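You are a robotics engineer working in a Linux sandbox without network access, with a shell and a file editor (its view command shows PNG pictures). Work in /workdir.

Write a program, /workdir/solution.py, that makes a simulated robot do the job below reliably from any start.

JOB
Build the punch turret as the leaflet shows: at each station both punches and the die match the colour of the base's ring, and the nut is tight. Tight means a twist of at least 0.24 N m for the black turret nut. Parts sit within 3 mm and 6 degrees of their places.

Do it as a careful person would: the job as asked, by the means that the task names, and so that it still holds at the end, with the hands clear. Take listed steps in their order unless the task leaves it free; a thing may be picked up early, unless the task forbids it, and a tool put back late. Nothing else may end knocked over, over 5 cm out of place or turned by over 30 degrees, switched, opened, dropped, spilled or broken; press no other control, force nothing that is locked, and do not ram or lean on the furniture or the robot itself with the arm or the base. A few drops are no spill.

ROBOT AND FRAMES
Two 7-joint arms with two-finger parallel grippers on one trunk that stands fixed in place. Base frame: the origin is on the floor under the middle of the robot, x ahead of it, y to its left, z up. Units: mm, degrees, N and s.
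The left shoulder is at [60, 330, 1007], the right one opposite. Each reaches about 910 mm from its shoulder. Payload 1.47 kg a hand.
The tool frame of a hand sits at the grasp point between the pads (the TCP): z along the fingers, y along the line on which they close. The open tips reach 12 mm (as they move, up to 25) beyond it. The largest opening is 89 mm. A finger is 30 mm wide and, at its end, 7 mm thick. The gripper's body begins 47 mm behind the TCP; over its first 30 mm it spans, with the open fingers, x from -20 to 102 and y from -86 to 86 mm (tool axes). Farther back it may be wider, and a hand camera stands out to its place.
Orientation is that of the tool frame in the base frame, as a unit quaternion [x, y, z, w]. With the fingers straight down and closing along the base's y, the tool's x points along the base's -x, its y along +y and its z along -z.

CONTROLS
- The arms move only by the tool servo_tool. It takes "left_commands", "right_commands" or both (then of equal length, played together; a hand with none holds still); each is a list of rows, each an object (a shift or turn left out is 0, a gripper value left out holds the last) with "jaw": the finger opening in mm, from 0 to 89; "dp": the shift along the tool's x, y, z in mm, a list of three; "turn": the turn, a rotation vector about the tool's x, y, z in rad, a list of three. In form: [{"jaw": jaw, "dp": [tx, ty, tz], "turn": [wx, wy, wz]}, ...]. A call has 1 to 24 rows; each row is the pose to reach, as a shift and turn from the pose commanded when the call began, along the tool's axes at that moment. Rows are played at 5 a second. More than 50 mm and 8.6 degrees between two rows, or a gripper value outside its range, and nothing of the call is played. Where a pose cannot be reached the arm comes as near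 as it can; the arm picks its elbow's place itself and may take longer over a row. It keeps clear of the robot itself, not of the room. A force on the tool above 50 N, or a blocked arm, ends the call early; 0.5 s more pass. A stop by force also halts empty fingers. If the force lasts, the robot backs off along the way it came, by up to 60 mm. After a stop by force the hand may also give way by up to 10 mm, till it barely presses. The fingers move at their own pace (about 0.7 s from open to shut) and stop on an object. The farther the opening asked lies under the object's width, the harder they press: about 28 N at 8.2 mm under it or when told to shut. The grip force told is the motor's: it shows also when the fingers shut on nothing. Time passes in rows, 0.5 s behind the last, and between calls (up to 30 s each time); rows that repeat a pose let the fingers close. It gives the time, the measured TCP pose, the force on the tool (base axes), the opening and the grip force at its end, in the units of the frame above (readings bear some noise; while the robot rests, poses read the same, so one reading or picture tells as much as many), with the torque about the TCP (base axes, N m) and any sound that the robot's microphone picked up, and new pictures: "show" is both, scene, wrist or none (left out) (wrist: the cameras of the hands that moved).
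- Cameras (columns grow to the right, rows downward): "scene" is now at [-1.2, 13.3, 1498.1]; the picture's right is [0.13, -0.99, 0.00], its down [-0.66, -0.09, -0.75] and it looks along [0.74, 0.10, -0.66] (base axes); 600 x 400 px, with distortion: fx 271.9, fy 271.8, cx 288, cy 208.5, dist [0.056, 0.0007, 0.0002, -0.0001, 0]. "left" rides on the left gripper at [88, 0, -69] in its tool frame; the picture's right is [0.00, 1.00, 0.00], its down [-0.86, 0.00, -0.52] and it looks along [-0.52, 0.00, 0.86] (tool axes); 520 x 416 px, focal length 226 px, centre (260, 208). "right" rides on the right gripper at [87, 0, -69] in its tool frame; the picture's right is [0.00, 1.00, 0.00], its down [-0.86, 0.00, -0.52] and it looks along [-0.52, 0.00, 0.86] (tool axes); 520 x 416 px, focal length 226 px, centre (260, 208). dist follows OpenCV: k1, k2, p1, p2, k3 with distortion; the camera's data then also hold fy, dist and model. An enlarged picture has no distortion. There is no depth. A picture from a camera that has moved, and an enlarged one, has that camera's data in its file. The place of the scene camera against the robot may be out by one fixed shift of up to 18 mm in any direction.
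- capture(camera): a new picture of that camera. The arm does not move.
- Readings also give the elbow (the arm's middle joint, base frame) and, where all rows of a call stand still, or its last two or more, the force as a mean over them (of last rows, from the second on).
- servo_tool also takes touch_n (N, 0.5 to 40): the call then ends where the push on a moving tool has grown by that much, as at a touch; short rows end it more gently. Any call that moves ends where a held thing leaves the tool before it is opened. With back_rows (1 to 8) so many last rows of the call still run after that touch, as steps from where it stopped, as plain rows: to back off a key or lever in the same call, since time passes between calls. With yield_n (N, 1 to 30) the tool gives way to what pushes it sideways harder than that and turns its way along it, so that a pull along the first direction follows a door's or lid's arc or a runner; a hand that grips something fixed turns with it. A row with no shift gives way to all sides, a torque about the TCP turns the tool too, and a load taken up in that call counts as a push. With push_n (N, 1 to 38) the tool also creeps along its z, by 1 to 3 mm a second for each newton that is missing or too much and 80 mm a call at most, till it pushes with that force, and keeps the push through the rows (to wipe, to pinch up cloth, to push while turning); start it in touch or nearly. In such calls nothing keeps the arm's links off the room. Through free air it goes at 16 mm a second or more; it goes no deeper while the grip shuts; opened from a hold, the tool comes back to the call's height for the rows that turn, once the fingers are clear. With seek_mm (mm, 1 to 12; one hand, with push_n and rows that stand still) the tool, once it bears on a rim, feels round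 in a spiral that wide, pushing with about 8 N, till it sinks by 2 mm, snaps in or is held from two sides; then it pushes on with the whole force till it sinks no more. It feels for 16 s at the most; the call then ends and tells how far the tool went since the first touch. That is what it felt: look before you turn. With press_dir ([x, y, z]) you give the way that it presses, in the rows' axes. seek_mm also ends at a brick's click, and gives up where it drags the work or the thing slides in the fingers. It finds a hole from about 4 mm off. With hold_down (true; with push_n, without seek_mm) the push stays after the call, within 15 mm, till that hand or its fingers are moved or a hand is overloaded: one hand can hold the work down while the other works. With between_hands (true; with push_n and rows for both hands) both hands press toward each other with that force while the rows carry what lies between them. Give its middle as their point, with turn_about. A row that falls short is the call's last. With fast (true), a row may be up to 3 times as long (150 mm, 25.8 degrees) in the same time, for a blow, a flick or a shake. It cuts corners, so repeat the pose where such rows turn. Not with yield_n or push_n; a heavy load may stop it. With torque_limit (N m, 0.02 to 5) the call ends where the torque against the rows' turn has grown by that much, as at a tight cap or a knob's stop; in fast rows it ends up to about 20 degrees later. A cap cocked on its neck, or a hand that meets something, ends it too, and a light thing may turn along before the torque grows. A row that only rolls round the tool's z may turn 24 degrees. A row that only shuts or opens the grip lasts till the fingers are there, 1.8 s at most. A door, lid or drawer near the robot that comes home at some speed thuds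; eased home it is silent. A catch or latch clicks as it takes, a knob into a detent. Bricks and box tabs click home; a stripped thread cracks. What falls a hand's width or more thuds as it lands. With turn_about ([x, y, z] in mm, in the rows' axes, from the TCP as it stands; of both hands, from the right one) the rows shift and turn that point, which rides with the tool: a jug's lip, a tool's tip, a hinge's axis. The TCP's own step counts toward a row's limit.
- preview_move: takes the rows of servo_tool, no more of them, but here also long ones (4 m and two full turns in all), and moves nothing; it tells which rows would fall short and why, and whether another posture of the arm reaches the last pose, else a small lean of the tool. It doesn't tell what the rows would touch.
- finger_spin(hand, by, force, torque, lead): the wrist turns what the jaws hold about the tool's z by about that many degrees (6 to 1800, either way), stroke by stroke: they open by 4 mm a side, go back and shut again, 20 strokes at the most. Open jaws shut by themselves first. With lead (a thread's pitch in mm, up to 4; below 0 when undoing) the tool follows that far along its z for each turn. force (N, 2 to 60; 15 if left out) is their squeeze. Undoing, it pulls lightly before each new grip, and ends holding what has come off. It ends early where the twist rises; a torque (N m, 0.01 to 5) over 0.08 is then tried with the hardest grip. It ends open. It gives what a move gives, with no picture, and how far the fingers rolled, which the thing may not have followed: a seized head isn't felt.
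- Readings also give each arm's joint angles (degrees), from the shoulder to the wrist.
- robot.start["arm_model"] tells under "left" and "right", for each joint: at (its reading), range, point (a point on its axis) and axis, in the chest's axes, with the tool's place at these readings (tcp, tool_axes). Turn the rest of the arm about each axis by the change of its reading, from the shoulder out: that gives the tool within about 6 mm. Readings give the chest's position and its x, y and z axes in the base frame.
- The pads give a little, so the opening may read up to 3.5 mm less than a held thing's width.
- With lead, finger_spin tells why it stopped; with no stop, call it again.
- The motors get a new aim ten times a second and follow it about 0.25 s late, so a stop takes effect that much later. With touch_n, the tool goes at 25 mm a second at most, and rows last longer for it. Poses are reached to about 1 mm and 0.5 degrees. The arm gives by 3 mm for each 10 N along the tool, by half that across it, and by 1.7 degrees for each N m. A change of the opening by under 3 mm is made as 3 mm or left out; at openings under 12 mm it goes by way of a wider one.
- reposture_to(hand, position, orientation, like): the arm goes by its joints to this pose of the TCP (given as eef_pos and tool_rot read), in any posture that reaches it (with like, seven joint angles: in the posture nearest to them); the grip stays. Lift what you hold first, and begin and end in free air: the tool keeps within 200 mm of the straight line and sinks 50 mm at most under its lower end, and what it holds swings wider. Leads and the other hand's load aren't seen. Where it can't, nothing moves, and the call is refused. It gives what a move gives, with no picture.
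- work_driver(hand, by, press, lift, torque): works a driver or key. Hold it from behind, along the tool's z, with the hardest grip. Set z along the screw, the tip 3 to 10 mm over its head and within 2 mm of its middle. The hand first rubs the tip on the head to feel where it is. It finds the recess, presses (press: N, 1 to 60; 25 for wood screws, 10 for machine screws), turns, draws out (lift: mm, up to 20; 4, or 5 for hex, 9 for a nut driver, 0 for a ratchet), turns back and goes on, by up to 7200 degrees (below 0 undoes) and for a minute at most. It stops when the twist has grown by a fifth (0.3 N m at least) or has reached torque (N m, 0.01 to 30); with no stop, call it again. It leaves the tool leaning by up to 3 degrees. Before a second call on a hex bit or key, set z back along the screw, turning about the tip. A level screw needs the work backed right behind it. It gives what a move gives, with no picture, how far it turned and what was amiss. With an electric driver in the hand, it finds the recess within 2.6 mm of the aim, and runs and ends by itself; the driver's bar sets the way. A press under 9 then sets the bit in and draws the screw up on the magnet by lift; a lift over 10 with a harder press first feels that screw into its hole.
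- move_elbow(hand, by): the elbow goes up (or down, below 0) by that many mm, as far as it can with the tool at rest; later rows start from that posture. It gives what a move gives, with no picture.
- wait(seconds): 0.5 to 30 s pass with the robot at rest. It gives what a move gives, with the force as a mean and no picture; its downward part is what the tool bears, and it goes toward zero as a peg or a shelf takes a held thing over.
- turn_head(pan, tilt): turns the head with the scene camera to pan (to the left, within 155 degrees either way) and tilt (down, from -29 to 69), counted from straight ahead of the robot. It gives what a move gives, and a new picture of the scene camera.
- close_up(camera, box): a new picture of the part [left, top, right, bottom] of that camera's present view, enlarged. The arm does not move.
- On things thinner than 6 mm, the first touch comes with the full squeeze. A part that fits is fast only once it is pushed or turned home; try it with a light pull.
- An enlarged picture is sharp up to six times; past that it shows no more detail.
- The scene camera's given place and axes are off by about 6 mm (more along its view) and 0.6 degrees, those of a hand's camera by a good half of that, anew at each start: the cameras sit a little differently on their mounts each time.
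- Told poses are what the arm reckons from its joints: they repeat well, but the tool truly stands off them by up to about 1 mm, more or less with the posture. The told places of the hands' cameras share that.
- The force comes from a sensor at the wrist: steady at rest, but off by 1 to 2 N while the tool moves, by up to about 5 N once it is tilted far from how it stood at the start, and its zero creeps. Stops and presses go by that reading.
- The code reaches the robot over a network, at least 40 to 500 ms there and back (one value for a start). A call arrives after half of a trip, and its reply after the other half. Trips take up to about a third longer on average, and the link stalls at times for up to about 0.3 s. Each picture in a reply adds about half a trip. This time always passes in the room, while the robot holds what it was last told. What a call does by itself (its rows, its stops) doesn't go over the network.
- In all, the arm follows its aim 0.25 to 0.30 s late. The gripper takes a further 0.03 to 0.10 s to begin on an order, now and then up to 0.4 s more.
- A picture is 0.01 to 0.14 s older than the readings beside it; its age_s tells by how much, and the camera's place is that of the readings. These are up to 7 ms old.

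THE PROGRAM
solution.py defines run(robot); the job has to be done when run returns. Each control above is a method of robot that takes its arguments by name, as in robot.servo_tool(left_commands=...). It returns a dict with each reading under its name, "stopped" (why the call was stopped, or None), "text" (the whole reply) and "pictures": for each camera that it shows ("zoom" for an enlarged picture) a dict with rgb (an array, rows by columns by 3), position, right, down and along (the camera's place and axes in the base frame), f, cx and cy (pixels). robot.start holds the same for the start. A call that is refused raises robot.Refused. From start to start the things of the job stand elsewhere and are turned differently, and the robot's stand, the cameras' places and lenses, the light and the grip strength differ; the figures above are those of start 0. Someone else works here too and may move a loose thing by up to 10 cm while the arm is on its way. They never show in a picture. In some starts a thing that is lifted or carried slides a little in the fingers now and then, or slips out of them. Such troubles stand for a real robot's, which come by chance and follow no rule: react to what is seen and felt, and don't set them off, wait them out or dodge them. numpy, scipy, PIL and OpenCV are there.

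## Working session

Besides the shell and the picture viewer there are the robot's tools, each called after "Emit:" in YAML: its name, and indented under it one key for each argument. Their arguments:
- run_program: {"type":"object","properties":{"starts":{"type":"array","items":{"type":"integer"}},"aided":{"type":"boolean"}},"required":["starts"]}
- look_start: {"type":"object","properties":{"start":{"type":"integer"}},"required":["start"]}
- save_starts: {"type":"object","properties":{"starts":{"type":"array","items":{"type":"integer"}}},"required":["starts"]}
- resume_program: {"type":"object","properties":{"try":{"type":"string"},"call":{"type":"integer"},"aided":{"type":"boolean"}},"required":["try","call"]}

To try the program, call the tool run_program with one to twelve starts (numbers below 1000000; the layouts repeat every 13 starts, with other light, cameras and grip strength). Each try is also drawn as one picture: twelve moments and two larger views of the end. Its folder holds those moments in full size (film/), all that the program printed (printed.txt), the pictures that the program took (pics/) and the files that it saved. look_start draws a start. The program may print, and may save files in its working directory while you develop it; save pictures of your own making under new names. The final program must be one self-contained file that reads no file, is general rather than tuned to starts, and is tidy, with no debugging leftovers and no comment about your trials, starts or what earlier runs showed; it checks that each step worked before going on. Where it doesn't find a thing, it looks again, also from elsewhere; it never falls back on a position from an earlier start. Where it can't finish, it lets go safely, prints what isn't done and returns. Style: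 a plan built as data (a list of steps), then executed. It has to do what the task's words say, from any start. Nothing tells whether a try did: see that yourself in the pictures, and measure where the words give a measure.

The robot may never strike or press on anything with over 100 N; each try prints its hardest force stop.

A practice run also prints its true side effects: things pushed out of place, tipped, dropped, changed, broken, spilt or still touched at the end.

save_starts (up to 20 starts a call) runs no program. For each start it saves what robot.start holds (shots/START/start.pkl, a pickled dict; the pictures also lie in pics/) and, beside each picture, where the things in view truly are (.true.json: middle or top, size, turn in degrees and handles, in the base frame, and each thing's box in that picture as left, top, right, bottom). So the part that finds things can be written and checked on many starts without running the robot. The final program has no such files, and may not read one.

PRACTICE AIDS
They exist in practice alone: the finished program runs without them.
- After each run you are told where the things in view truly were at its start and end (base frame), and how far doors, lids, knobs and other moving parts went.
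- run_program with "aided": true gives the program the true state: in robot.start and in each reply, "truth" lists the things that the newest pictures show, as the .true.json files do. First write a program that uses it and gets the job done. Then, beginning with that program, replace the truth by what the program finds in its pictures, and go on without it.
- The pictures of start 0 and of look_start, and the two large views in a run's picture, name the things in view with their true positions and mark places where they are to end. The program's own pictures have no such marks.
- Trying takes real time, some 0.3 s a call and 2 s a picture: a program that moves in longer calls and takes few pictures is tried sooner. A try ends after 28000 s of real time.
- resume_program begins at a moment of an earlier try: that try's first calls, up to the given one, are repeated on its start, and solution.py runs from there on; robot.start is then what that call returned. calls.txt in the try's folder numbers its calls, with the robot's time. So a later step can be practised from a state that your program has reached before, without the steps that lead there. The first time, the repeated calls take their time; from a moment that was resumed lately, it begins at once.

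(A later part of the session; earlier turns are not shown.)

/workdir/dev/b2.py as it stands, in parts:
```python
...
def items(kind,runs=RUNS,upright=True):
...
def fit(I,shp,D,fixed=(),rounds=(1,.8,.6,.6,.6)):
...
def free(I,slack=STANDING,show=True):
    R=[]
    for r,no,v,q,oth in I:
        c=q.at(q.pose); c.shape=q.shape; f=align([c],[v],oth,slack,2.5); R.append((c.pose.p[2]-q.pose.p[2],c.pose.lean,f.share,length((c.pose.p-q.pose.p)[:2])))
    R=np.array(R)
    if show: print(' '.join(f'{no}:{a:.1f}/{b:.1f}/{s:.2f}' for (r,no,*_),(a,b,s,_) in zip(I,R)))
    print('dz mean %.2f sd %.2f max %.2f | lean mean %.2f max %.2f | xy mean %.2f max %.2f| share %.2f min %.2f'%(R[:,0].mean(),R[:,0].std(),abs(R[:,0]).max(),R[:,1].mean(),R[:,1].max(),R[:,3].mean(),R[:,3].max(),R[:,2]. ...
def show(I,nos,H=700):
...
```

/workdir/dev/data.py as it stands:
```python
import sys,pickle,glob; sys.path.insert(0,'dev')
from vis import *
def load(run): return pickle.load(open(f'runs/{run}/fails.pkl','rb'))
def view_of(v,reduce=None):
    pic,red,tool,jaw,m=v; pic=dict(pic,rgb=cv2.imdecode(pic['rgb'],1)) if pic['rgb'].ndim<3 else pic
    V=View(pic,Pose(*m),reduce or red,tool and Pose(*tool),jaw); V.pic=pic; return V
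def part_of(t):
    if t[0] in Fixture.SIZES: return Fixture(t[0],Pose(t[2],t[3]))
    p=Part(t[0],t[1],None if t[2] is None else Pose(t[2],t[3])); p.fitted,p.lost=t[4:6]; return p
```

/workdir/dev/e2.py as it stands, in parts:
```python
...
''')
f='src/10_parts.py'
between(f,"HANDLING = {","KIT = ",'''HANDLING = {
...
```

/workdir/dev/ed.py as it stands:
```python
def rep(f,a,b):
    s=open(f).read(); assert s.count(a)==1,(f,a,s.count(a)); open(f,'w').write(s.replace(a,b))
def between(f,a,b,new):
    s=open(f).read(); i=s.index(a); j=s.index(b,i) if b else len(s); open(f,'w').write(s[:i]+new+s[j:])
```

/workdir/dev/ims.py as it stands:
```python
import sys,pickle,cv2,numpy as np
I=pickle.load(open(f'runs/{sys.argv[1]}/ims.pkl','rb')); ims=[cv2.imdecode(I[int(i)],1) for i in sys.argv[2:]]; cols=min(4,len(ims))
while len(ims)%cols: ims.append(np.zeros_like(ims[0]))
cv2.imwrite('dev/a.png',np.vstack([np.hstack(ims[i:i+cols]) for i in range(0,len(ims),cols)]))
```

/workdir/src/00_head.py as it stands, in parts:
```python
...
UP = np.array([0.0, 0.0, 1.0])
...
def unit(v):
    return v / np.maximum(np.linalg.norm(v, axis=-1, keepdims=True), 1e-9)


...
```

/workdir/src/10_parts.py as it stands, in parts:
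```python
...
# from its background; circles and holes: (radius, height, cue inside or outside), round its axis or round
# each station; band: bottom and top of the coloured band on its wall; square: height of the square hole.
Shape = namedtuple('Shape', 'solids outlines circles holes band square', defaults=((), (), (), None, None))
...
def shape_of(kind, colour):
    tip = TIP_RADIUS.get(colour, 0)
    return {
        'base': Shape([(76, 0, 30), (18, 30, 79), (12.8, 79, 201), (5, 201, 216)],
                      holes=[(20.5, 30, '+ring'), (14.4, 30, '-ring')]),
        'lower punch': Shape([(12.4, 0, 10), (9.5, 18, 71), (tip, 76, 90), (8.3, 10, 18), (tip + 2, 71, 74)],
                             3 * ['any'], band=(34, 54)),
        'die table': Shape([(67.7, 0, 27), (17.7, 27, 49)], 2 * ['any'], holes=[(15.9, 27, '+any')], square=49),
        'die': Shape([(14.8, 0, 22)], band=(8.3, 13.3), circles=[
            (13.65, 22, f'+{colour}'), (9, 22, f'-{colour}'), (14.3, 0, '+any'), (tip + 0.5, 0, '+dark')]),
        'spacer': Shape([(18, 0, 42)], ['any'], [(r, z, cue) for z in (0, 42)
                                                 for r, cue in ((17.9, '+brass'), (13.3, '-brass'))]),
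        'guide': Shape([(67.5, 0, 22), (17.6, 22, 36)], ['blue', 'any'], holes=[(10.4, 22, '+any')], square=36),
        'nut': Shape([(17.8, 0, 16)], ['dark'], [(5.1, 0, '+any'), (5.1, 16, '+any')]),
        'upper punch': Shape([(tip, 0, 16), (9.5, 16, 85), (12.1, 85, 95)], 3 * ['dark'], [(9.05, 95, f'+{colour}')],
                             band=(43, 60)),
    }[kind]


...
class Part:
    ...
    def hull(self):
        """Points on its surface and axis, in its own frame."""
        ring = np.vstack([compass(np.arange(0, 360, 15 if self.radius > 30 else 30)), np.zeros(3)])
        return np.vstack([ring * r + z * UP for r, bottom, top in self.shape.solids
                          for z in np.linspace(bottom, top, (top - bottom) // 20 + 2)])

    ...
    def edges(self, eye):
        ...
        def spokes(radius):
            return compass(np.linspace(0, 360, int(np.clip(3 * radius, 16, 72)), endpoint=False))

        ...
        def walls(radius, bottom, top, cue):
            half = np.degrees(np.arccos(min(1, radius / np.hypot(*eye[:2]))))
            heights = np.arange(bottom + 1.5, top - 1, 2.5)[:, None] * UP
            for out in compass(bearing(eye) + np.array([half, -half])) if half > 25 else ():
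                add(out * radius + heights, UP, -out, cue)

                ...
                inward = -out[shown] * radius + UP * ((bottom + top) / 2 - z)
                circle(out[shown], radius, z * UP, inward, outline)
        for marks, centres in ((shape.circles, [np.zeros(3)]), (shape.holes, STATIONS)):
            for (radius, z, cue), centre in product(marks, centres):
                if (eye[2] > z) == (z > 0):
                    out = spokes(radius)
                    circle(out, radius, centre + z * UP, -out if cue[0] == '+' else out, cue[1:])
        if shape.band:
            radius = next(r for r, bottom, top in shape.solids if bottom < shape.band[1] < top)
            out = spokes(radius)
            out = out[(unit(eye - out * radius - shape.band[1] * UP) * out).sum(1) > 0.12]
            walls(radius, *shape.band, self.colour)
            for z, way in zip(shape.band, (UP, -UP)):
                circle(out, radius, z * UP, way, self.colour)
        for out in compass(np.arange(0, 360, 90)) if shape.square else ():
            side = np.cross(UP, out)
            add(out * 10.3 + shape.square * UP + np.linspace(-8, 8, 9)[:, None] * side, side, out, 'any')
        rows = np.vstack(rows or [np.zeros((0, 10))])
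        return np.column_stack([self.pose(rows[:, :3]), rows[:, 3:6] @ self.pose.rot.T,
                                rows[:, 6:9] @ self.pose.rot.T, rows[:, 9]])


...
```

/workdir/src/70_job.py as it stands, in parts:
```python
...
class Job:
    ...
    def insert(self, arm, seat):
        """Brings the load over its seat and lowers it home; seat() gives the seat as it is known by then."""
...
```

View /workdir/dev/a.png

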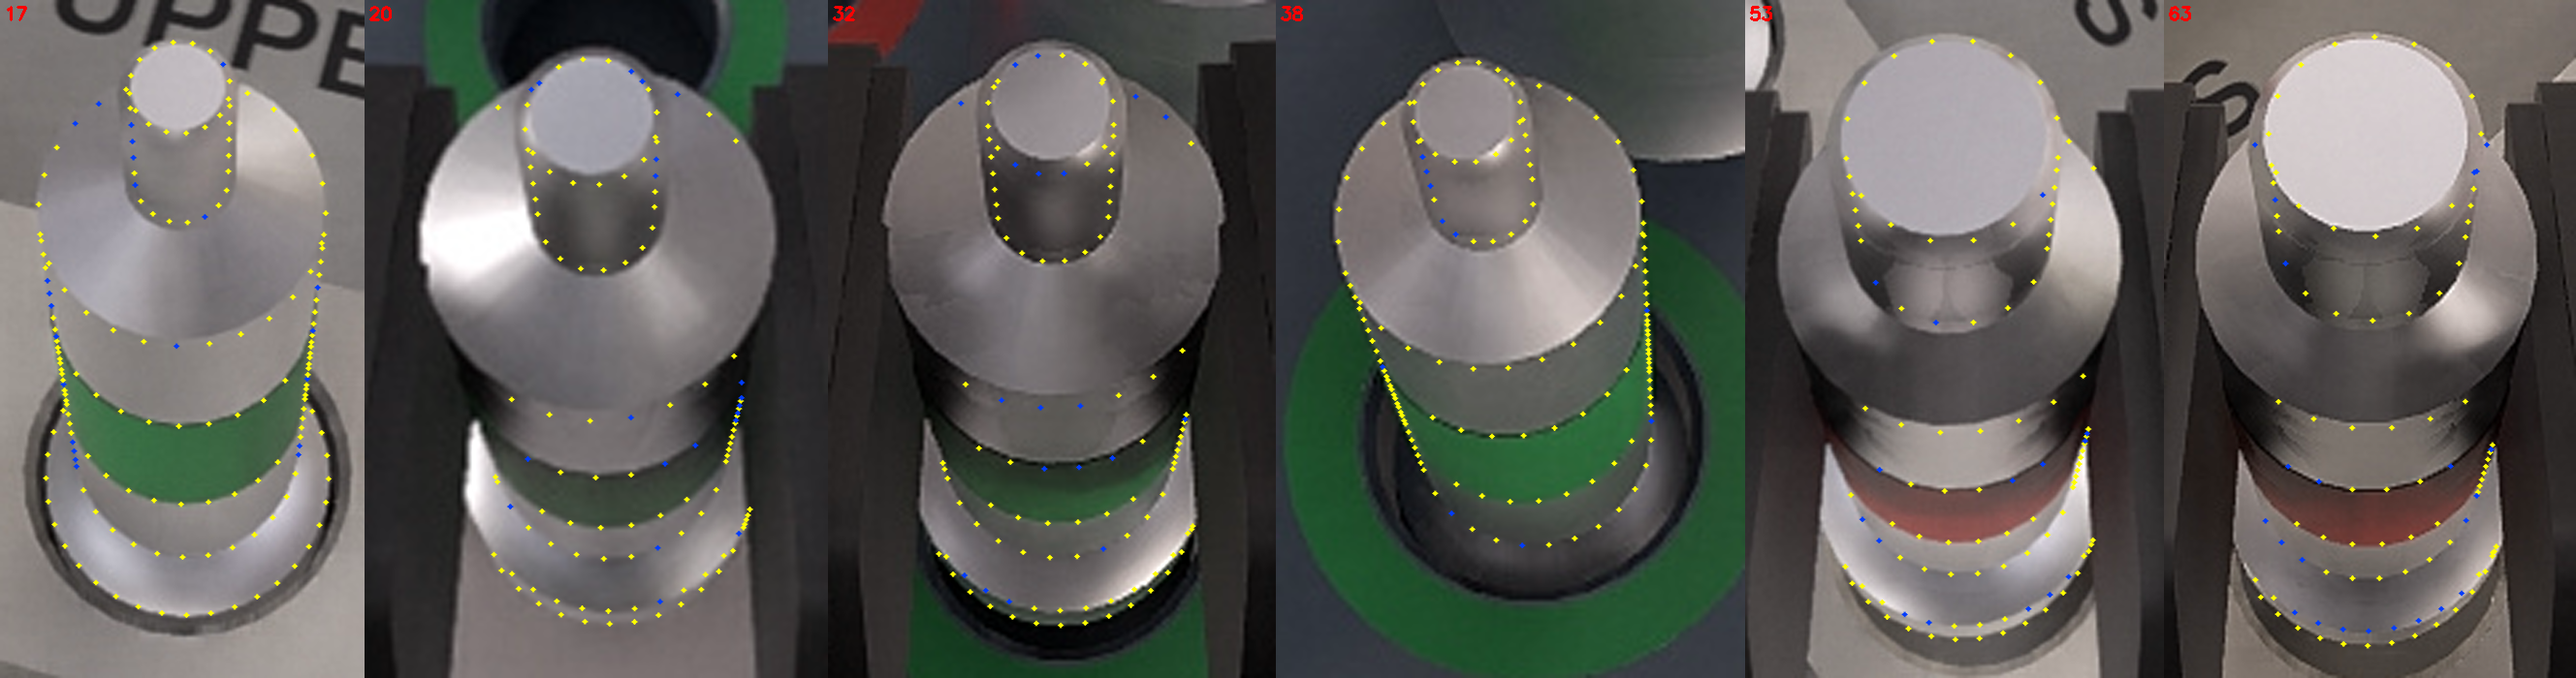

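```bash
cd /workdir; cat > dev/b3.py <<'E'
from b2 import *
I=items('lower punch'); print(len(I))
D=dict(hr=12.4,hz=10,r=9.5,z0=18,z1=73,tr=5.6,tg=3.6,t0=77,fr=4.8,fg=2.8,b0=34,b1=54)
def shp(D,c):
    d=type('D',(),D); tip,flat={'red':(d.tr,d.fr),'green':(d.tg,d.fg)}[c]
    return Shape([(d.hr,0,d.hz),(d.r,d.z0,d.z1),(tip,d.t0,88.4),(8.3,10,18),(5,71,76)],3*['any'],[(flat,90,'-dark')],band=(d.b0,d.b1))
fit(I,shp,D)
free(I)
show(I,['027_start3',17,20,32,38,53,63])
E
python3 dev/b3.py
```

```text
80
hr=12.62(0.04) hz=8.36(0.47) r=9.65(0.01) z0=18.69(0.22) z1=72.04(0.10) tr=5.66(0.03) tg=3.61(0.02) t0=76.23(0.15) fr=4.97(0.05) fg=2.91(0.03) b0=33.67(0.14) b1=53.91(0.12) share 0.821 0.7
16:1.6/0.1/0.86 17:0.8/0.2/0.83 18:3.0/0.7/0.86 20:2.4/0.5/0.85 22:2.0/0.2/0.80 24:1.6/0.1/0.83 25:0.9/0.1/0.84 26:0.3/0.1/0.76 27:3.7/0.2/0.77 31:1.5/0.2/0.88 33:1.3/0.1/0.84 34:1.9/0.1/0.88 35:0.6/0.2/0.80 36:2.0/0.3/0.79 38:1.1/0.2/0.88 40:1.4/0.1/0.86 42:1.2/0.2/0.82 43:1.0/0.0/0.81 44:0.2/0.2/0.74 16:2.8/0.2/0.88 17:1.6/0.4/0.74 17:-0.3/0.1/0.84 18:-1.1/0.0/0.79 19:0.3/0.5/0.83 20:1.4/0.0/0.82 22:0.4/0.2/0.86 24:0.9/0.1/0.76 26:0.1/0.1/0.84 27:-0.5/0.1/0.86 28:-1.3/0.2/0.79 29:-0.7/0.4/0.81 30:1.8/0.1/0.83 32:0.7/0.3/0.84 38:0.2/0.2/0.92 40:1.1/0.2/0.91 41:-0.0/0.1/0.87 42:-0.4/0.1/0.93 44:1.0/0.1/0.91 46:-0.5/0.5/0.91 48:-0.2/0.5/0.83 50:-0.8/0.2/0.87 51:0.3/0.2/0.89 52:-1.3/0.1/0.74 53:-0.0/0.2/0.82 54:1.4/0.3/0.81 58:-0.3/0.2/0.83 60:-0.0/0.1/0.82 61:-0.1/0.1/0.85 62:-1.5/0.1/0.76 63:0.3/0.3/0.82 64:-0.2/0.4/0.80 107:-0.4/0.1/0.75 109:-0.5/0.3/0.72 111:-0.3/0.2/0.84 16:-1.1/0.2/0.70 17:-1.4/0.1/0.82 18:-1.1/0.1/0.90 19:-2.2/0.3/0.82 21:-1.0/0.2/0.78 23:-0.0/0.2/0.93 25:0.7/0.1/0.82 27:2.2/0.4/0.92 28:0.2/0.2/0.83 29:-0.1/0.1/0.86 30:-0.3/0.2/0.85 35:0.3/0.2/0.77 37:-0.3/0.1/0.79 38:-0.3/0.0/0.82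 39:-1.0/0.1/0.72 40:-1.0/0.1/0.83 41:-0.3/0.1/0.83 42:0.1/0.1/0.86 66:-0.1/0.2/0.73 68:-0.5/0.6/0.85 70:0.7/0.1/0.88 72:2.6/0.2/0.89 73:0.6/0.0/0.86 74:0.0/0.2/0.86 75:0.5/0.3/0.88 76:1.3/0.3/0.79
dz mean 0.39 sd 1.13 max 3.74 | lean mean 0.19 max 0.74 | xy mean 0.31 max 0.95| share 0.83 min 0.70Traceback (most recent call last):
  File "/workdir/dev/b3.py", line 9, in <module>
    show(I,['027_start3',17,20,32,38,53,63])
    ~~~~^^^^^^^^^^^^^^^^^^^^^^^^^^^^^^^^^^^^
  File "/workdir/dev/b2.py", line 50, in show
    rgb=v.pic['rgb']; s=rgb.shape[1]/v.size[0]; P=(v.project(q.pose(q.hull()))+.5)*s
                                                                    ~~~~~~^^
  File "sol", line 211, in hull
    num = operator.index(num)
TypeError: 'numpy.float64' object cannot be interpreted as an integer
```

View /workdir/dev/a.png

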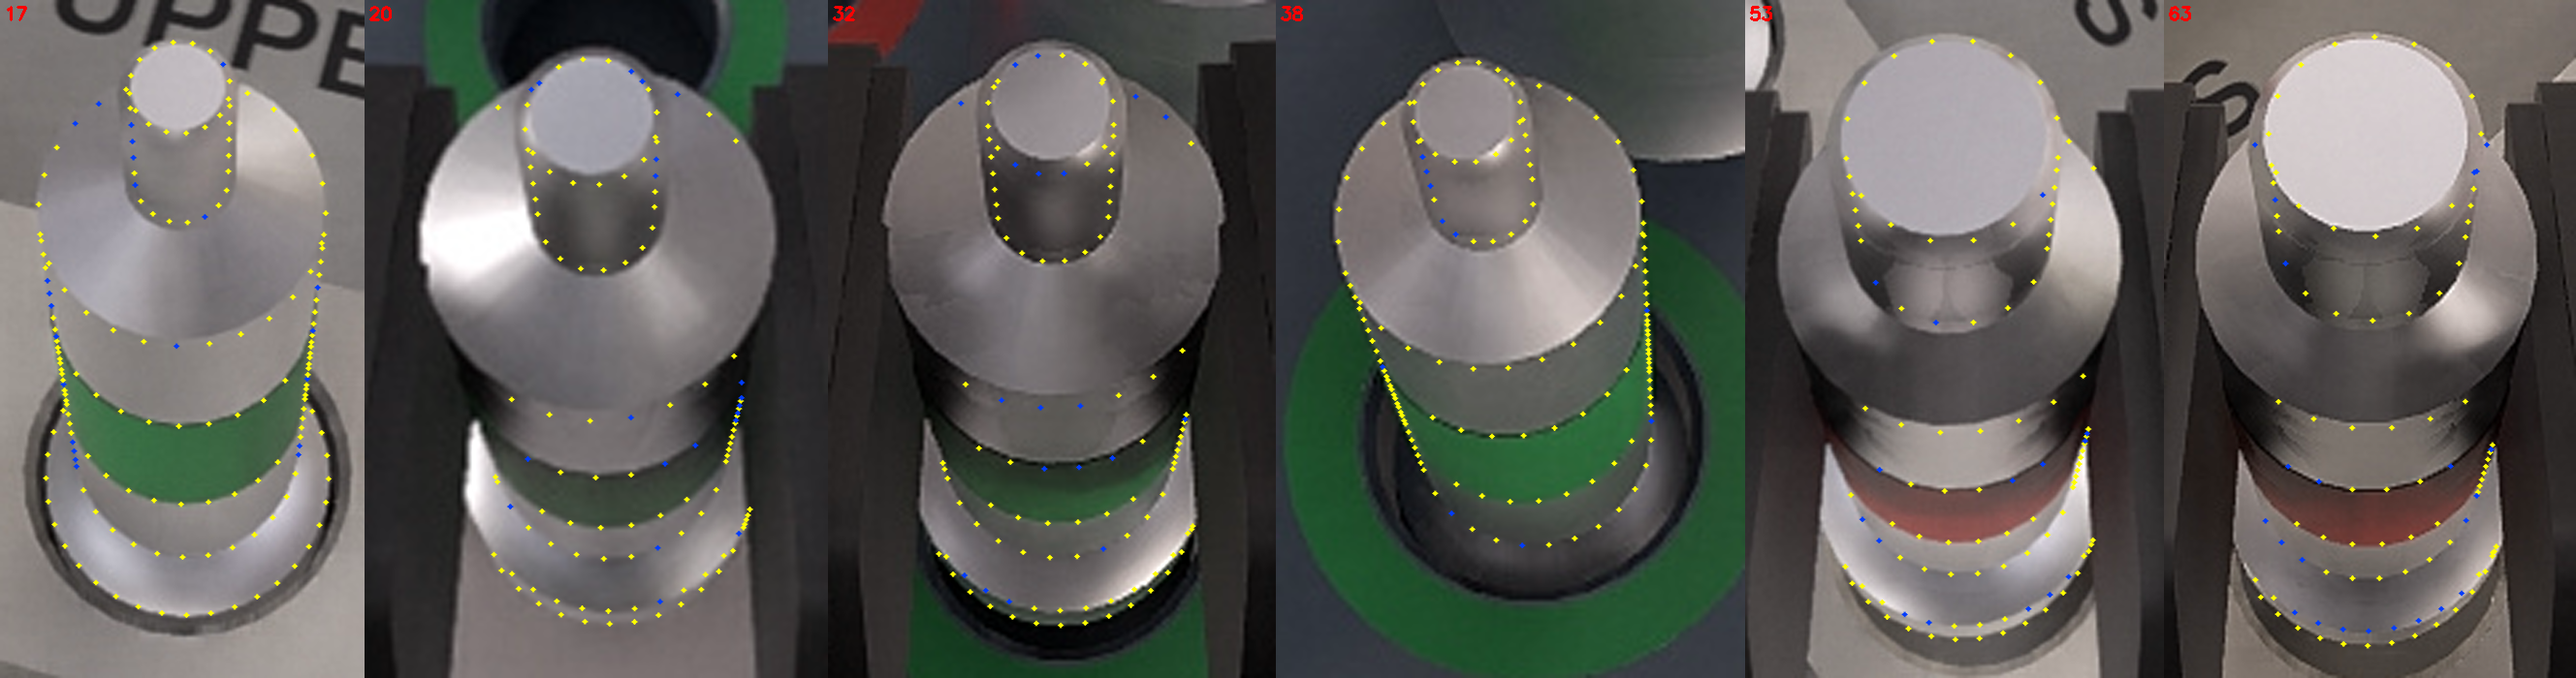

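```bash
cd /workdir; cp -r src dev/src_v2; python3 - <<'E'
import sys; sys.path.insert(0,'dev')
from ed import *
f='src/10_parts.py'
rep(f,"np.linspace(bottom, top, (top - bottom) // 20 + 2)","np.linspace(bottom, top, int((top - bottom) / 20) + 2)")
rep(f,"""            radius = next(r for r, bottom, top in shape.solids if bottom < shape.band[1] < top)
            out = spokes(radius)
            out = out[(unit(eye - out * radius - shape.band[1] * UP) * out).sum(1) > 0.12]
            walls(radius, *shape.band, self.colour)
            for z, way in zip(shape.band, (UP, -UP)):
""","""            radius, *ends = shape.band
            out = spokes(radius)
            out = out[(unit(eye - out * radius - ends[1] * UP) * out).sum(1) > 0.12]
            walls(*shape.band, self.colour)
            for z, way in zip(ends, (UP, -UP)):
""")
rep(f,"band=(34, 54)","band=(9.7, 34, 54)")
rep(f,"band=(8.3, 13.3)","band=(14.8, 8.3, 13.3)")
rep(f,"band=(43, 60)","band=(9.7, 43, 60)")
rep(f,"band: bottom and top of","band: radius, bottom and top of")
E
cat > dev/b3.py <<'E'
from b2 import *
I=items('lower punch'); print(len(I))
D=dict(hr=12.5,hz=9,r=9.5,z0=18,z1=72.5,tr=5.6,tg=3.6,t0=77,fr=4.8,fg=2.8,br=9.7,b0=34,b1=54)
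def shp(D,c):
    d=type('D',(),D); tip,flat={'red':(d.tr,d.fr),'green':(d.tg,d.fg)}[c]
    return Shape([(d.hr,0,d.hz),(d.r,d.z0,d.z1),(tip,d.t0,88.4),(8.3,10,18),(5,71,76)],3*['any'],[(flat,90,'-dark')],band=(d.br,d.b0,d.b1))
fit(I,shp,D)
free(I)
show(I,['027_start3',17,20,32,38,53,63])
E
python3 dev/b3.py
```

```text
80
hr=12.66(0.04) hz=7.61(0.48) r=9.60(0.01) z0=18.07(0.22) z1=71.85(0.10) tr=5.65(0.03) tg=3.61(0.02) t0=76.08(0.15) fr=4.98(0.05) fg=2.92(0.03) br=9.80(0.02) b0=34.22(0.16) b1=54.40(0.14) share 0.83 0.7
16:1.2/0.1/0.85 17:1.0/0.1/0.83 18:2.6/0.7/0.83 20:2.3/0.5/0.88 22:1.9/0.1/0.87 24:1.9/0.0/0.85 25:0.4/0.0/0.82 26:0.3/0.1/0.73 27:3.1/0.2/0.77 31:1.5/0.2/0.87 33:1.7/0.1/0.84 34:1.7/0.1/0.89 35:0.6/0.2/0.79 36:2.1/0.3/0.82 38:1.0/0.2/0.95 40:1.4/0.1/0.85 42:1.1/0.2/0.85 43:0.6/0.0/0.81 44:0.2/0.0/0.70 16:2.5/0.2/0.88 17:1.9/0.3/0.75 17:-0.9/0.0/0.83 18:-0.8/0.2/0.79 19:-0.2/0.4/0.91 20:1.0/0.1/0.83 22:0.4/0.2/0.89 24:0.8/0.1/0.82 26:0.1/0.1/0.85 27:-0.7/0.1/0.84 28:-1.0/0.2/0.76 29:-1.0/0.3/0.81 30:1.5/0.1/0.83 32:0.6/0.2/0.89 38:0.2/0.2/0.92 40:1.7/0.3/0.92 41:-0.2/0.1/0.86 42:-0.6/0.1/0.92 44:0.9/0.1/0.92 46:-0.5/0.5/0.92 48:-0.2/0.4/0.83 50:-0.7/0.1/0.86 51:-0.1/0.2/0.87 52:-1.0/0.1/0.75 53:-0.1/0.2/0.83 54:1.1/0.3/0.82 58:-0.5/0.2/0.85 60:-0.2/0.0/0.83 61:-0.6/0.1/0.84 62:-1.3/0.1/0.76 63:0.1/0.3/0.81 64:-0.4/0.4/0.82 107:-0.4/0.1/0.80 109:-0.4/0.2/0.74 111:-0.2/0.2/0.83 16:-0.3/0.2/0.70 17:-1.5/0.0/0.82 18:-1.3/0.1/0.88 19:-2.2/0.2/0.83 21:-1.0/0.2/0.80 23:-0.6/0.1/0.94 25:1.5/0.1/0.82 27:3.1/0.4/0.95 28:0.2/0.2/0.84 29:-0.3/0.1/0.85 30:-0.5/0.2/0.86 35:0.4/0.2/0.78 37:0.0/0.1/0.79 38:-0.8/0.1/0.82 39:-0.7/0.0/0.71 40:-1.1/0.1/0.83 41:-0.3/0.0/0.85 42:0.2/0.1/0.89 66:0.6/0.2/0.73 68:-0.0/0.5/0.89 70:0.7/0.1/0.88 72:3.4/0.3/0.89 73:0.5/0.0/0.86 74:-0.2/0.2/0.88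 75:0.3/0.3/0.88 76:1.1/0.3/0.81
dz mean 0.35 sd 1.15 max 3.38 | lean mean 0.18 max 0.73 | xy mean 0.29 max 0.78| share 0.84 min 0.70
```

View /workdir/dev/a.png

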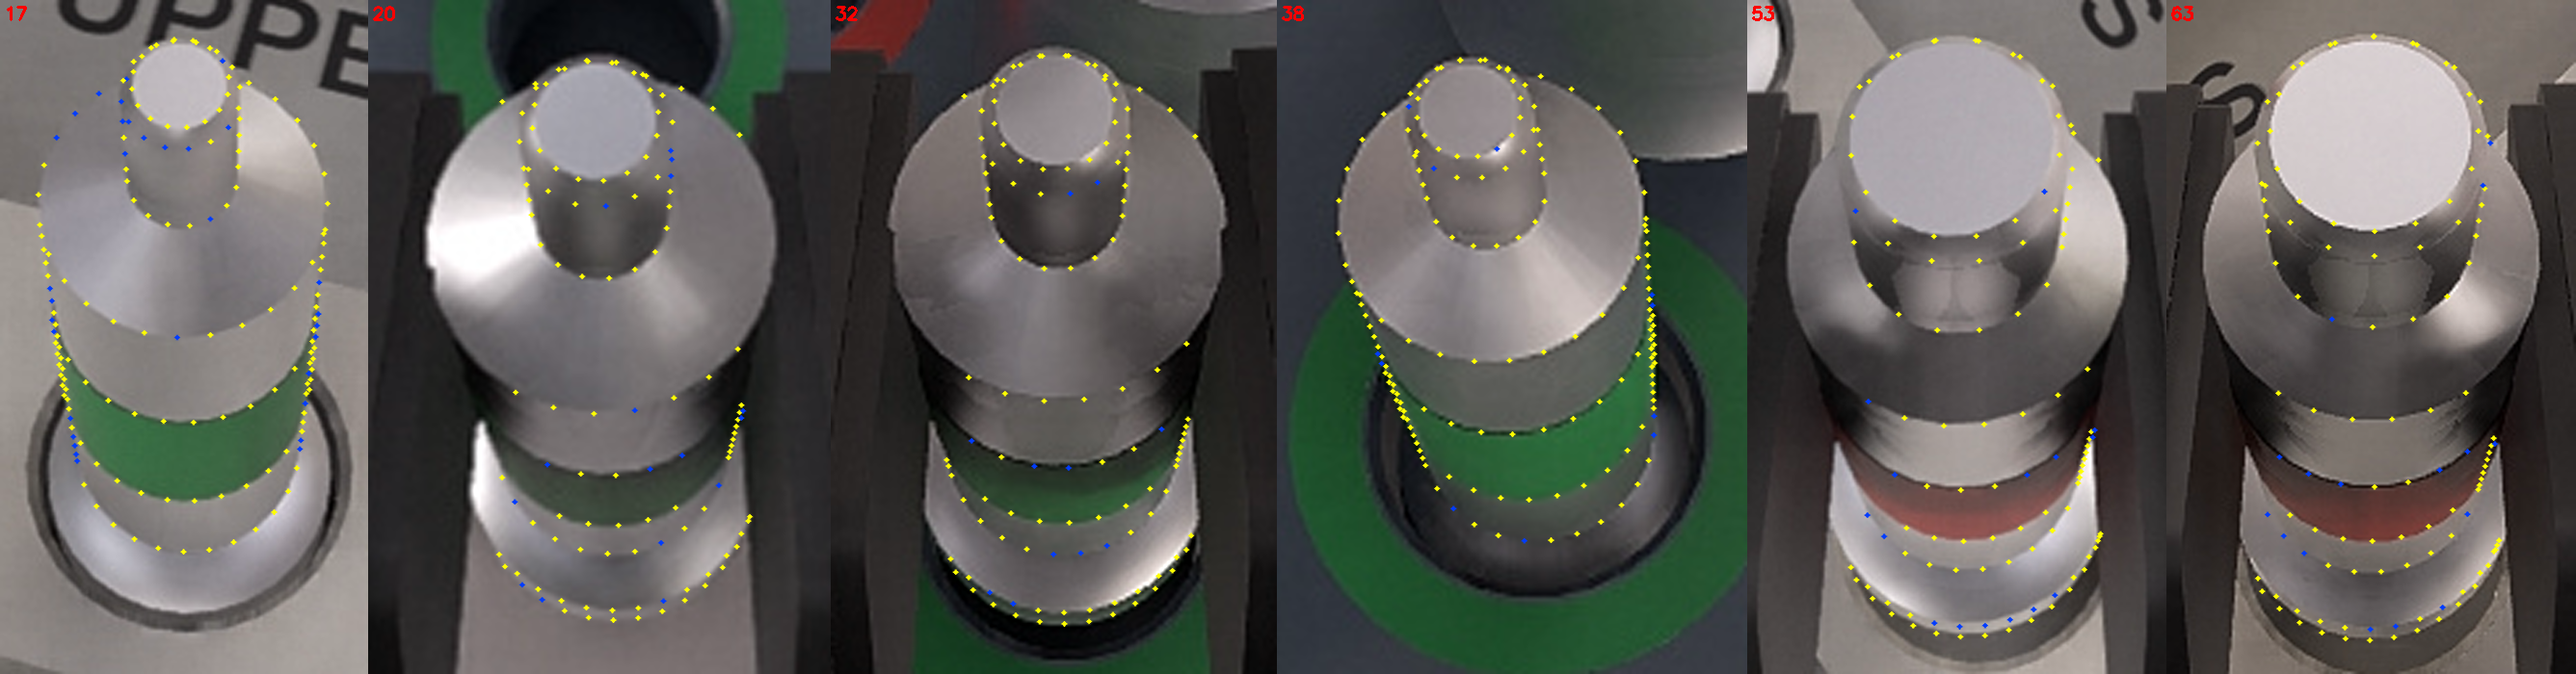

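```bash
cd /workdir; python3 dev/ims.py 027_start3 137 139 141 159 191 193 213 235 247 249 32 63
```

```text
(no output)
```

View /workdir/dev/a.png

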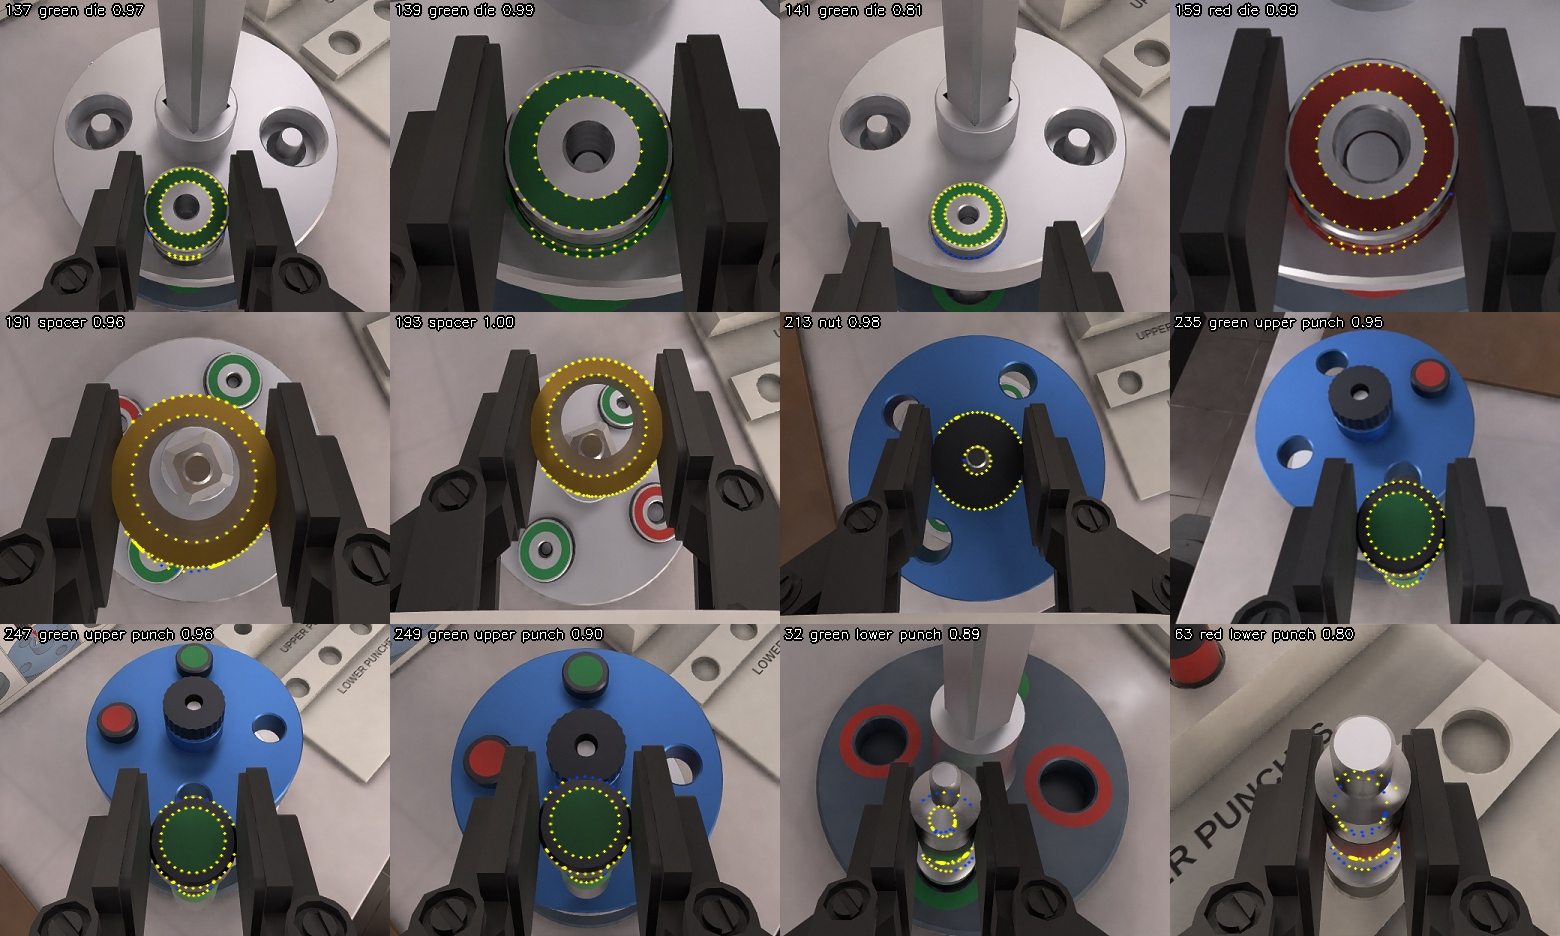

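```bash
cd /workdir; python3 - <<'E'
import sys; sys.path.insert(0,'dev')
from ed import *
f='src/10_parts.py'
rep(f,"""            out = out[(unit(eye - out * radius - ends[1] * UP) * out).sum(1) > 0.12]
""","""            out = out[(unit(eye - out * radius - ends[1] * UP) * out).sum(1) * np.ptp(ends) > 2]
""")
E
cat > dev/b3.py <<'E'
from b2 import *
I=items('upper punch'); print(len(I)); free(I)
D=dict(hr=12.1,hz=85,ht=95,r=9.5,z0=16,tr=5.6,tg=3.6,d=9.05,br=9.7,b0=43,b1=60)
def shp(D,c):
    d=type('D',(),D); tip={'red':d.tr,'green':d.tg}[c]
    return Shape([(tip,0,d.z0),(d.r,d.z0,d.hz),(d.hr,d.hz,d.ht)],3*['dark'],[(d.d,95,'+'+c)],band=(d.br,d.b0,d.b1))
fit(I,shp,D)
free(I)
show(I,['027_start3',220,221,222,229,235,247,259],600)
I=items('die'); print(len(I)); free(I)
D=dict(r=14.8,ro=13.65,ri=9,br=14.8,b0=8.3,b1=13.3)
def shp(D,c):
    d=type('D',(),D)
    return Shape([(d.r,0,22)],(),[(d.ro,22,'+'+c),(d.ri,22,'-'+c)],band=(d.br,d.b0,d.b1))
fit(I,shp,D); free(I)
I=items('die table'); print(len(I)); free(I)
D=dict(r=67.7,z=27,hr=17.7,hz=49,h=15.9)
def shp(D,c):
    d=type('D',(),D)
    return Shape([(d.r,0,d.z),(d.hr,d.z,d.hz)],2*['any'],holes=[(d.h,d.z,'+any')],square=49)
fit(I,shp,D); free(I)
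I=items('guide'); print(len(I)); free(I)
D=dict(r=67.5,z=22,hr=17.6,hz=36,h=10.4)
def shp(D,c):
    d=type('D',(),D)
    return Shape([(d.r,0,d.z),(d.hr,d.z,d.hz)],['blue','any'],holes=[(d.h,d.z,'+any')],square=36)
fit(I,shp,D); free(I)
E
python3 dev/b3.py
```

```text
22
220:0.1/0.3/0.92 221:-0.3/0.2/0.90 222:-0.8/0.5/0.81 223:-0.4/1.3/0.77 227:-0.4/0.5/0.80 231:0.8/0.3/1.00 232:0.5/0.3/0.89 233:-0.3/0.2/0.96 235:-0.1/0.7/0.79 241:-0.1/0.1/0.99 243:0.9/0.1/0.93 244:0.1/0.3/0.90 245:-0.1/0.2/0.85 246:-0.9/0.3/0.84 247:-0.5/0.8/0.73 253:0.9/0.1/0.96 254:0.3/0.4/0.88 255:-0.1/0.2/0.94 256:-1.1/0.2/0.86 257:-0.4/0.3/0.88 259:-0.1/0.4/0.78 263:0.9/0.3/0.94
dz mean -0.06 sd 0.56 max 1.06 | lean mean 0.38 max 1.28 | xy mean 0.67 max 2.12| share 0.88 min 0.73
hr=12.30(0.05) hz=84.68(0.36) ht=94.10(0.19) r=9.17(0.08) z0=15.84(0.67) tr=5.60(0.71) tg=3.60(0.71) d=9.03(0.02) br=9.82(0.05) b0=45.07(0.39) b1=61.53(0.36) share 0.891 0.71
220:0.2/0.1/0.90 221:-0.2/0.1/0.94 222:-0.4/0.5/0.86 223:0.1/1.4/0.86 227:-0.1/0.5/0.87 231:0.2/0.0/1.00 232:0.4/0.1/0.90 233:-0.2/0.1/0.93 235:-0.4/1.0/0.81 241:-0.1/0.1/1.00 243:0.8/0.1/0.93 244:0.2/0.1/0.90 245:-0.0/0.1/0.90 246:-0.4/0.4/0.88 247:-0.2/0.3/0.74 253:0.4/0.4/0.99 254:0.3/0.1/0.89 255:-0.0/0.1/0.94 256:-0.6/0.0/0.89 257:-0.0/0.2/0.90 259:0.1/0.5/0.82 263:0.1/0.6/0.96
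dz mean 0.00 sd 0.32 max 0.80 | lean mean 0.32 max 1.45 | xy mean 0.52 max 2.41| share 0.90 min 0.74
29
122:0.4/0.0/0.97 123:0.2/0.0/0.97 124:-0.1/0.0/0.97 125:0.5/0.0/0.97 127:0.7/0.0/0.97 129:0.8/0.0/0.97 131:0.1/0.1/1.00 132:0.7/0.0/0.97 133:0.3/0.0/0.97 134:-0.2/0.0/0.97 141:0.5/0.1/1.00 142:0.6/0.0/1.00 143:0.4/0.0/1.00 144:0.7/0.0/0.97 151:0.6/0.1/1.00 152:0.7/0.1/0.97 153:0.4/0.0/0.97 154:0.4/0.0/0.97 155:0.6/0.1/0.97 157:0.0/0.0/0.97 159:0.9/0.0/0.97 161:0.7/0.1/1.00 162:0.7/0.0/0.97 163:0.7/0.0/0.97 164:0.3/0.0/0.97 171:0.4/0.0/1.00 172:0.7/0.0/1.00 173:0.4/0.0/1.00 185:1.0/0.0/1.00
dz mean 0.49 sd 0.28 max 0.98 | lean mean 0.03 max 0.08 | xy mean 0.14 max 0.29| share 0.98 min 0.97
r=14.80(0.71) ro=13.72(0.01) ri=8.98(0.02) br=15.50(0.43) b0=8.31(0.71) b1=13.30(0.71) share 0.982 0.97
122:-0.2/0.0/0.97 123:-0.2/0.0/0.97 124:-0.5/0.0/0.97 125:0.1/0.0/0.97 127:0.3/0.0/0.97 129:0.5/0.0/0.98 131:-0.5/0.1/1.00 132:0.2/0.0/0.97 133:-0.2/0.0/0.97 134:-0.5/0.0/0.97 141:0.0/0.1/1.00 142:-0.0/0.0/1.00 143:-0.0/0.0/1.00 144:0.3/0.1/0.98 151:-0.0/0.0/1.00 152:0.2/0.1/0.99 153:-0.0/0.0/0.97 154:0.0/0.0/0.97 155:0.2/0.0/0.97 157:-0.4/0.0/0.97 159:0.5/0.0/0.97 161:0.1/0.1/1.00 162:0.1/0.0/0.97 163:0.3/0.0/0.97 164:-0.0/0.0/0.98 171:-0.0/0.1/1.00 172:0.0/0.0/1.00 173:-0.1/0.0/1.00 185:0.2/0.0/1.00
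dz mean 0.01 sd 0.26 max 0.53 | lean mean 0.03 max 0.10 | xy mean 0.05 max 0.24| share 0.98 min 0.97
27
112:-0.3/0.3/0.90 113:-0.5/0.1/0.84 114:-0.5/0.3/0.83 121:-1.0/0.4/0.89 126:-0.2/0.3/0.73 128:-0.6/0.7/0.84 130:0.0/0.4/0.84 136:-0.9/0.3/0.77 138:-0.8/0.2/0.87 140:-0.8/0.2/0.87 146:-0.5/0.6/0.81 148:-0.6/0.7/0.82 150:-0.4/0.6/0.86 156:-0.5/0.3/0.75 158:-1.0/0.3/0.74 160:-0.4/0.3/0.78 166:-2.1/0.3/0.80 168:-1.5/0.3/0.83 170:-1.7/0.3/0.81 184:-1.2/0.3/0.90 190:-3.2/0.7/0.79 192:-3.2/0.3/0.87 194:-2.4/0.6/0.94 196:-0.6/0.2/0.80 202:-2.6/0.1/0.62 204:0.0/0.0/0.00 206:0.0/0.0/0.00
dz mean -1.02 sd 0.91 max 3.19 | lean mean 0.33 max 0.74 | xy mean 0.39 max 1.54| share 0.76 min 0.00
r=67.64(0.04) z=26.68(0.11) hr=17.78(0.02) hz=48.77(0.13) h=15.93(0.02) share 0.738 0.0
112:0.1/0.3/0.87 113:-0.2/0.1/0.85 114:-0.2/0.1/0.86 121:-0.7/0.5/0.88 126:0.1/0.3/0.75 128:-0.6/0.6/0.89 130:0.5/0.2/0.84 136:-0.3/0.4/0.77 138:-0.1/0.4/0.86 140:-0.1/0.3/0.87 146:-0.2/0.6/0.80 148:0.1/0.4/0.81 150:0.0/0.5/0.87 156:-0.1/0.3/0.75 158:-0.9/0.3/0.75 160:0.1/0.3/0.78 166:-1.9/0.3/0.82 168:-1.3/0.2/0.83 170:-1.5/0.3/0.82 184:-0.1/0.4/0.89 190:-2.8/0.7/0.80 192:-2.6/0.3/0.84 194:-0.7/0.6/0.91 196:0.0/0.4/0.83 202:0.4/0.2/0.73 204:0.0/0.0/0.00 206:0.0/0.0/0.00
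dz mean -0.49 sd 0.84 max 2.84 | lean mean 0.33 max 0.65 | xy mean 0.37 max 1.56| share 0.76 min 0.00
24
198:-0.4/0.2/0.86 199:-0.6/0.2/0.83 200:-0.8/0.3/0.84 203:-0.7/0.2/0.87 205:-0.9/0.1/0.86 207:0.0/0.1/0.92 212:-0.2/0.1/0.86 214:-0.2/0.1/0.93 216:0.1/0.7/0.90 218:-0.2/0.3/0.85 224:0.0/0.5/0.86 226:0.5/0.4/0.89 228:0.3/0.0/0.91 230:-0.1/0.1/0.81 236:0.1/0.5/0.78 238:0.1/0.3/0.81 240:0.0/0.4/0.80 242:-0.1/0.2/0.84 248:-0.4/0.4/0.77 250:-0.3/0.5/0.70 252:-0.4/0.3/0.78 258:-0.2/0.5/0.70 260:-0.2/0.3/0.65 262:-0.3/0.0/0.73
dz mean -0.21 sd 0.33 max 0.94 | lean mean 0.27 max 0.69 | xy mean 0.12 max 0.27| share 0.82 min 0.65
r=67.63(0.05) z=21.42(0.15) hr=17.74(0.03) hz=35.14(0.19) h=10.35(0.02) share 0.826 0.66
198:-0.3/0.2/0.91 199:-0.4/0.1/0.84 200:-0.6/0.3/0.86 203:-0.5/0.2/0.91 205:-0.7/0.1/0.87 207:0.2/0.1/0.91 212:-0.0/0.1/0.89 214:0.1/0.1/0.94 216:0.1/0.5/0.92 218:0.1/0.2/0.91 224:0.1/0.5/0.87 226:0.6/0.4/0.91 228:0.4/0.0/0.90 230:0.1/0.1/0.83 236:0.4/0.4/0.80 238:0.3/0.3/0.79 240:0.2/0.4/0.80 242:0.2/0.1/0.84 248:-0.3/0.3/0.76 250:-0.2/0.3/0.69 252:-0.0/0.1/0.76 258:0.1/0.2/0.70 260:-0.1/0.4/0.64 262:0.0/0.1/0.76
dz mean -0.01 sd 0.31 max 0.69 | lean mean 0.23 max 0.47 | xy mean 0.09 max 0.25| share 0.83 min 0.64
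```

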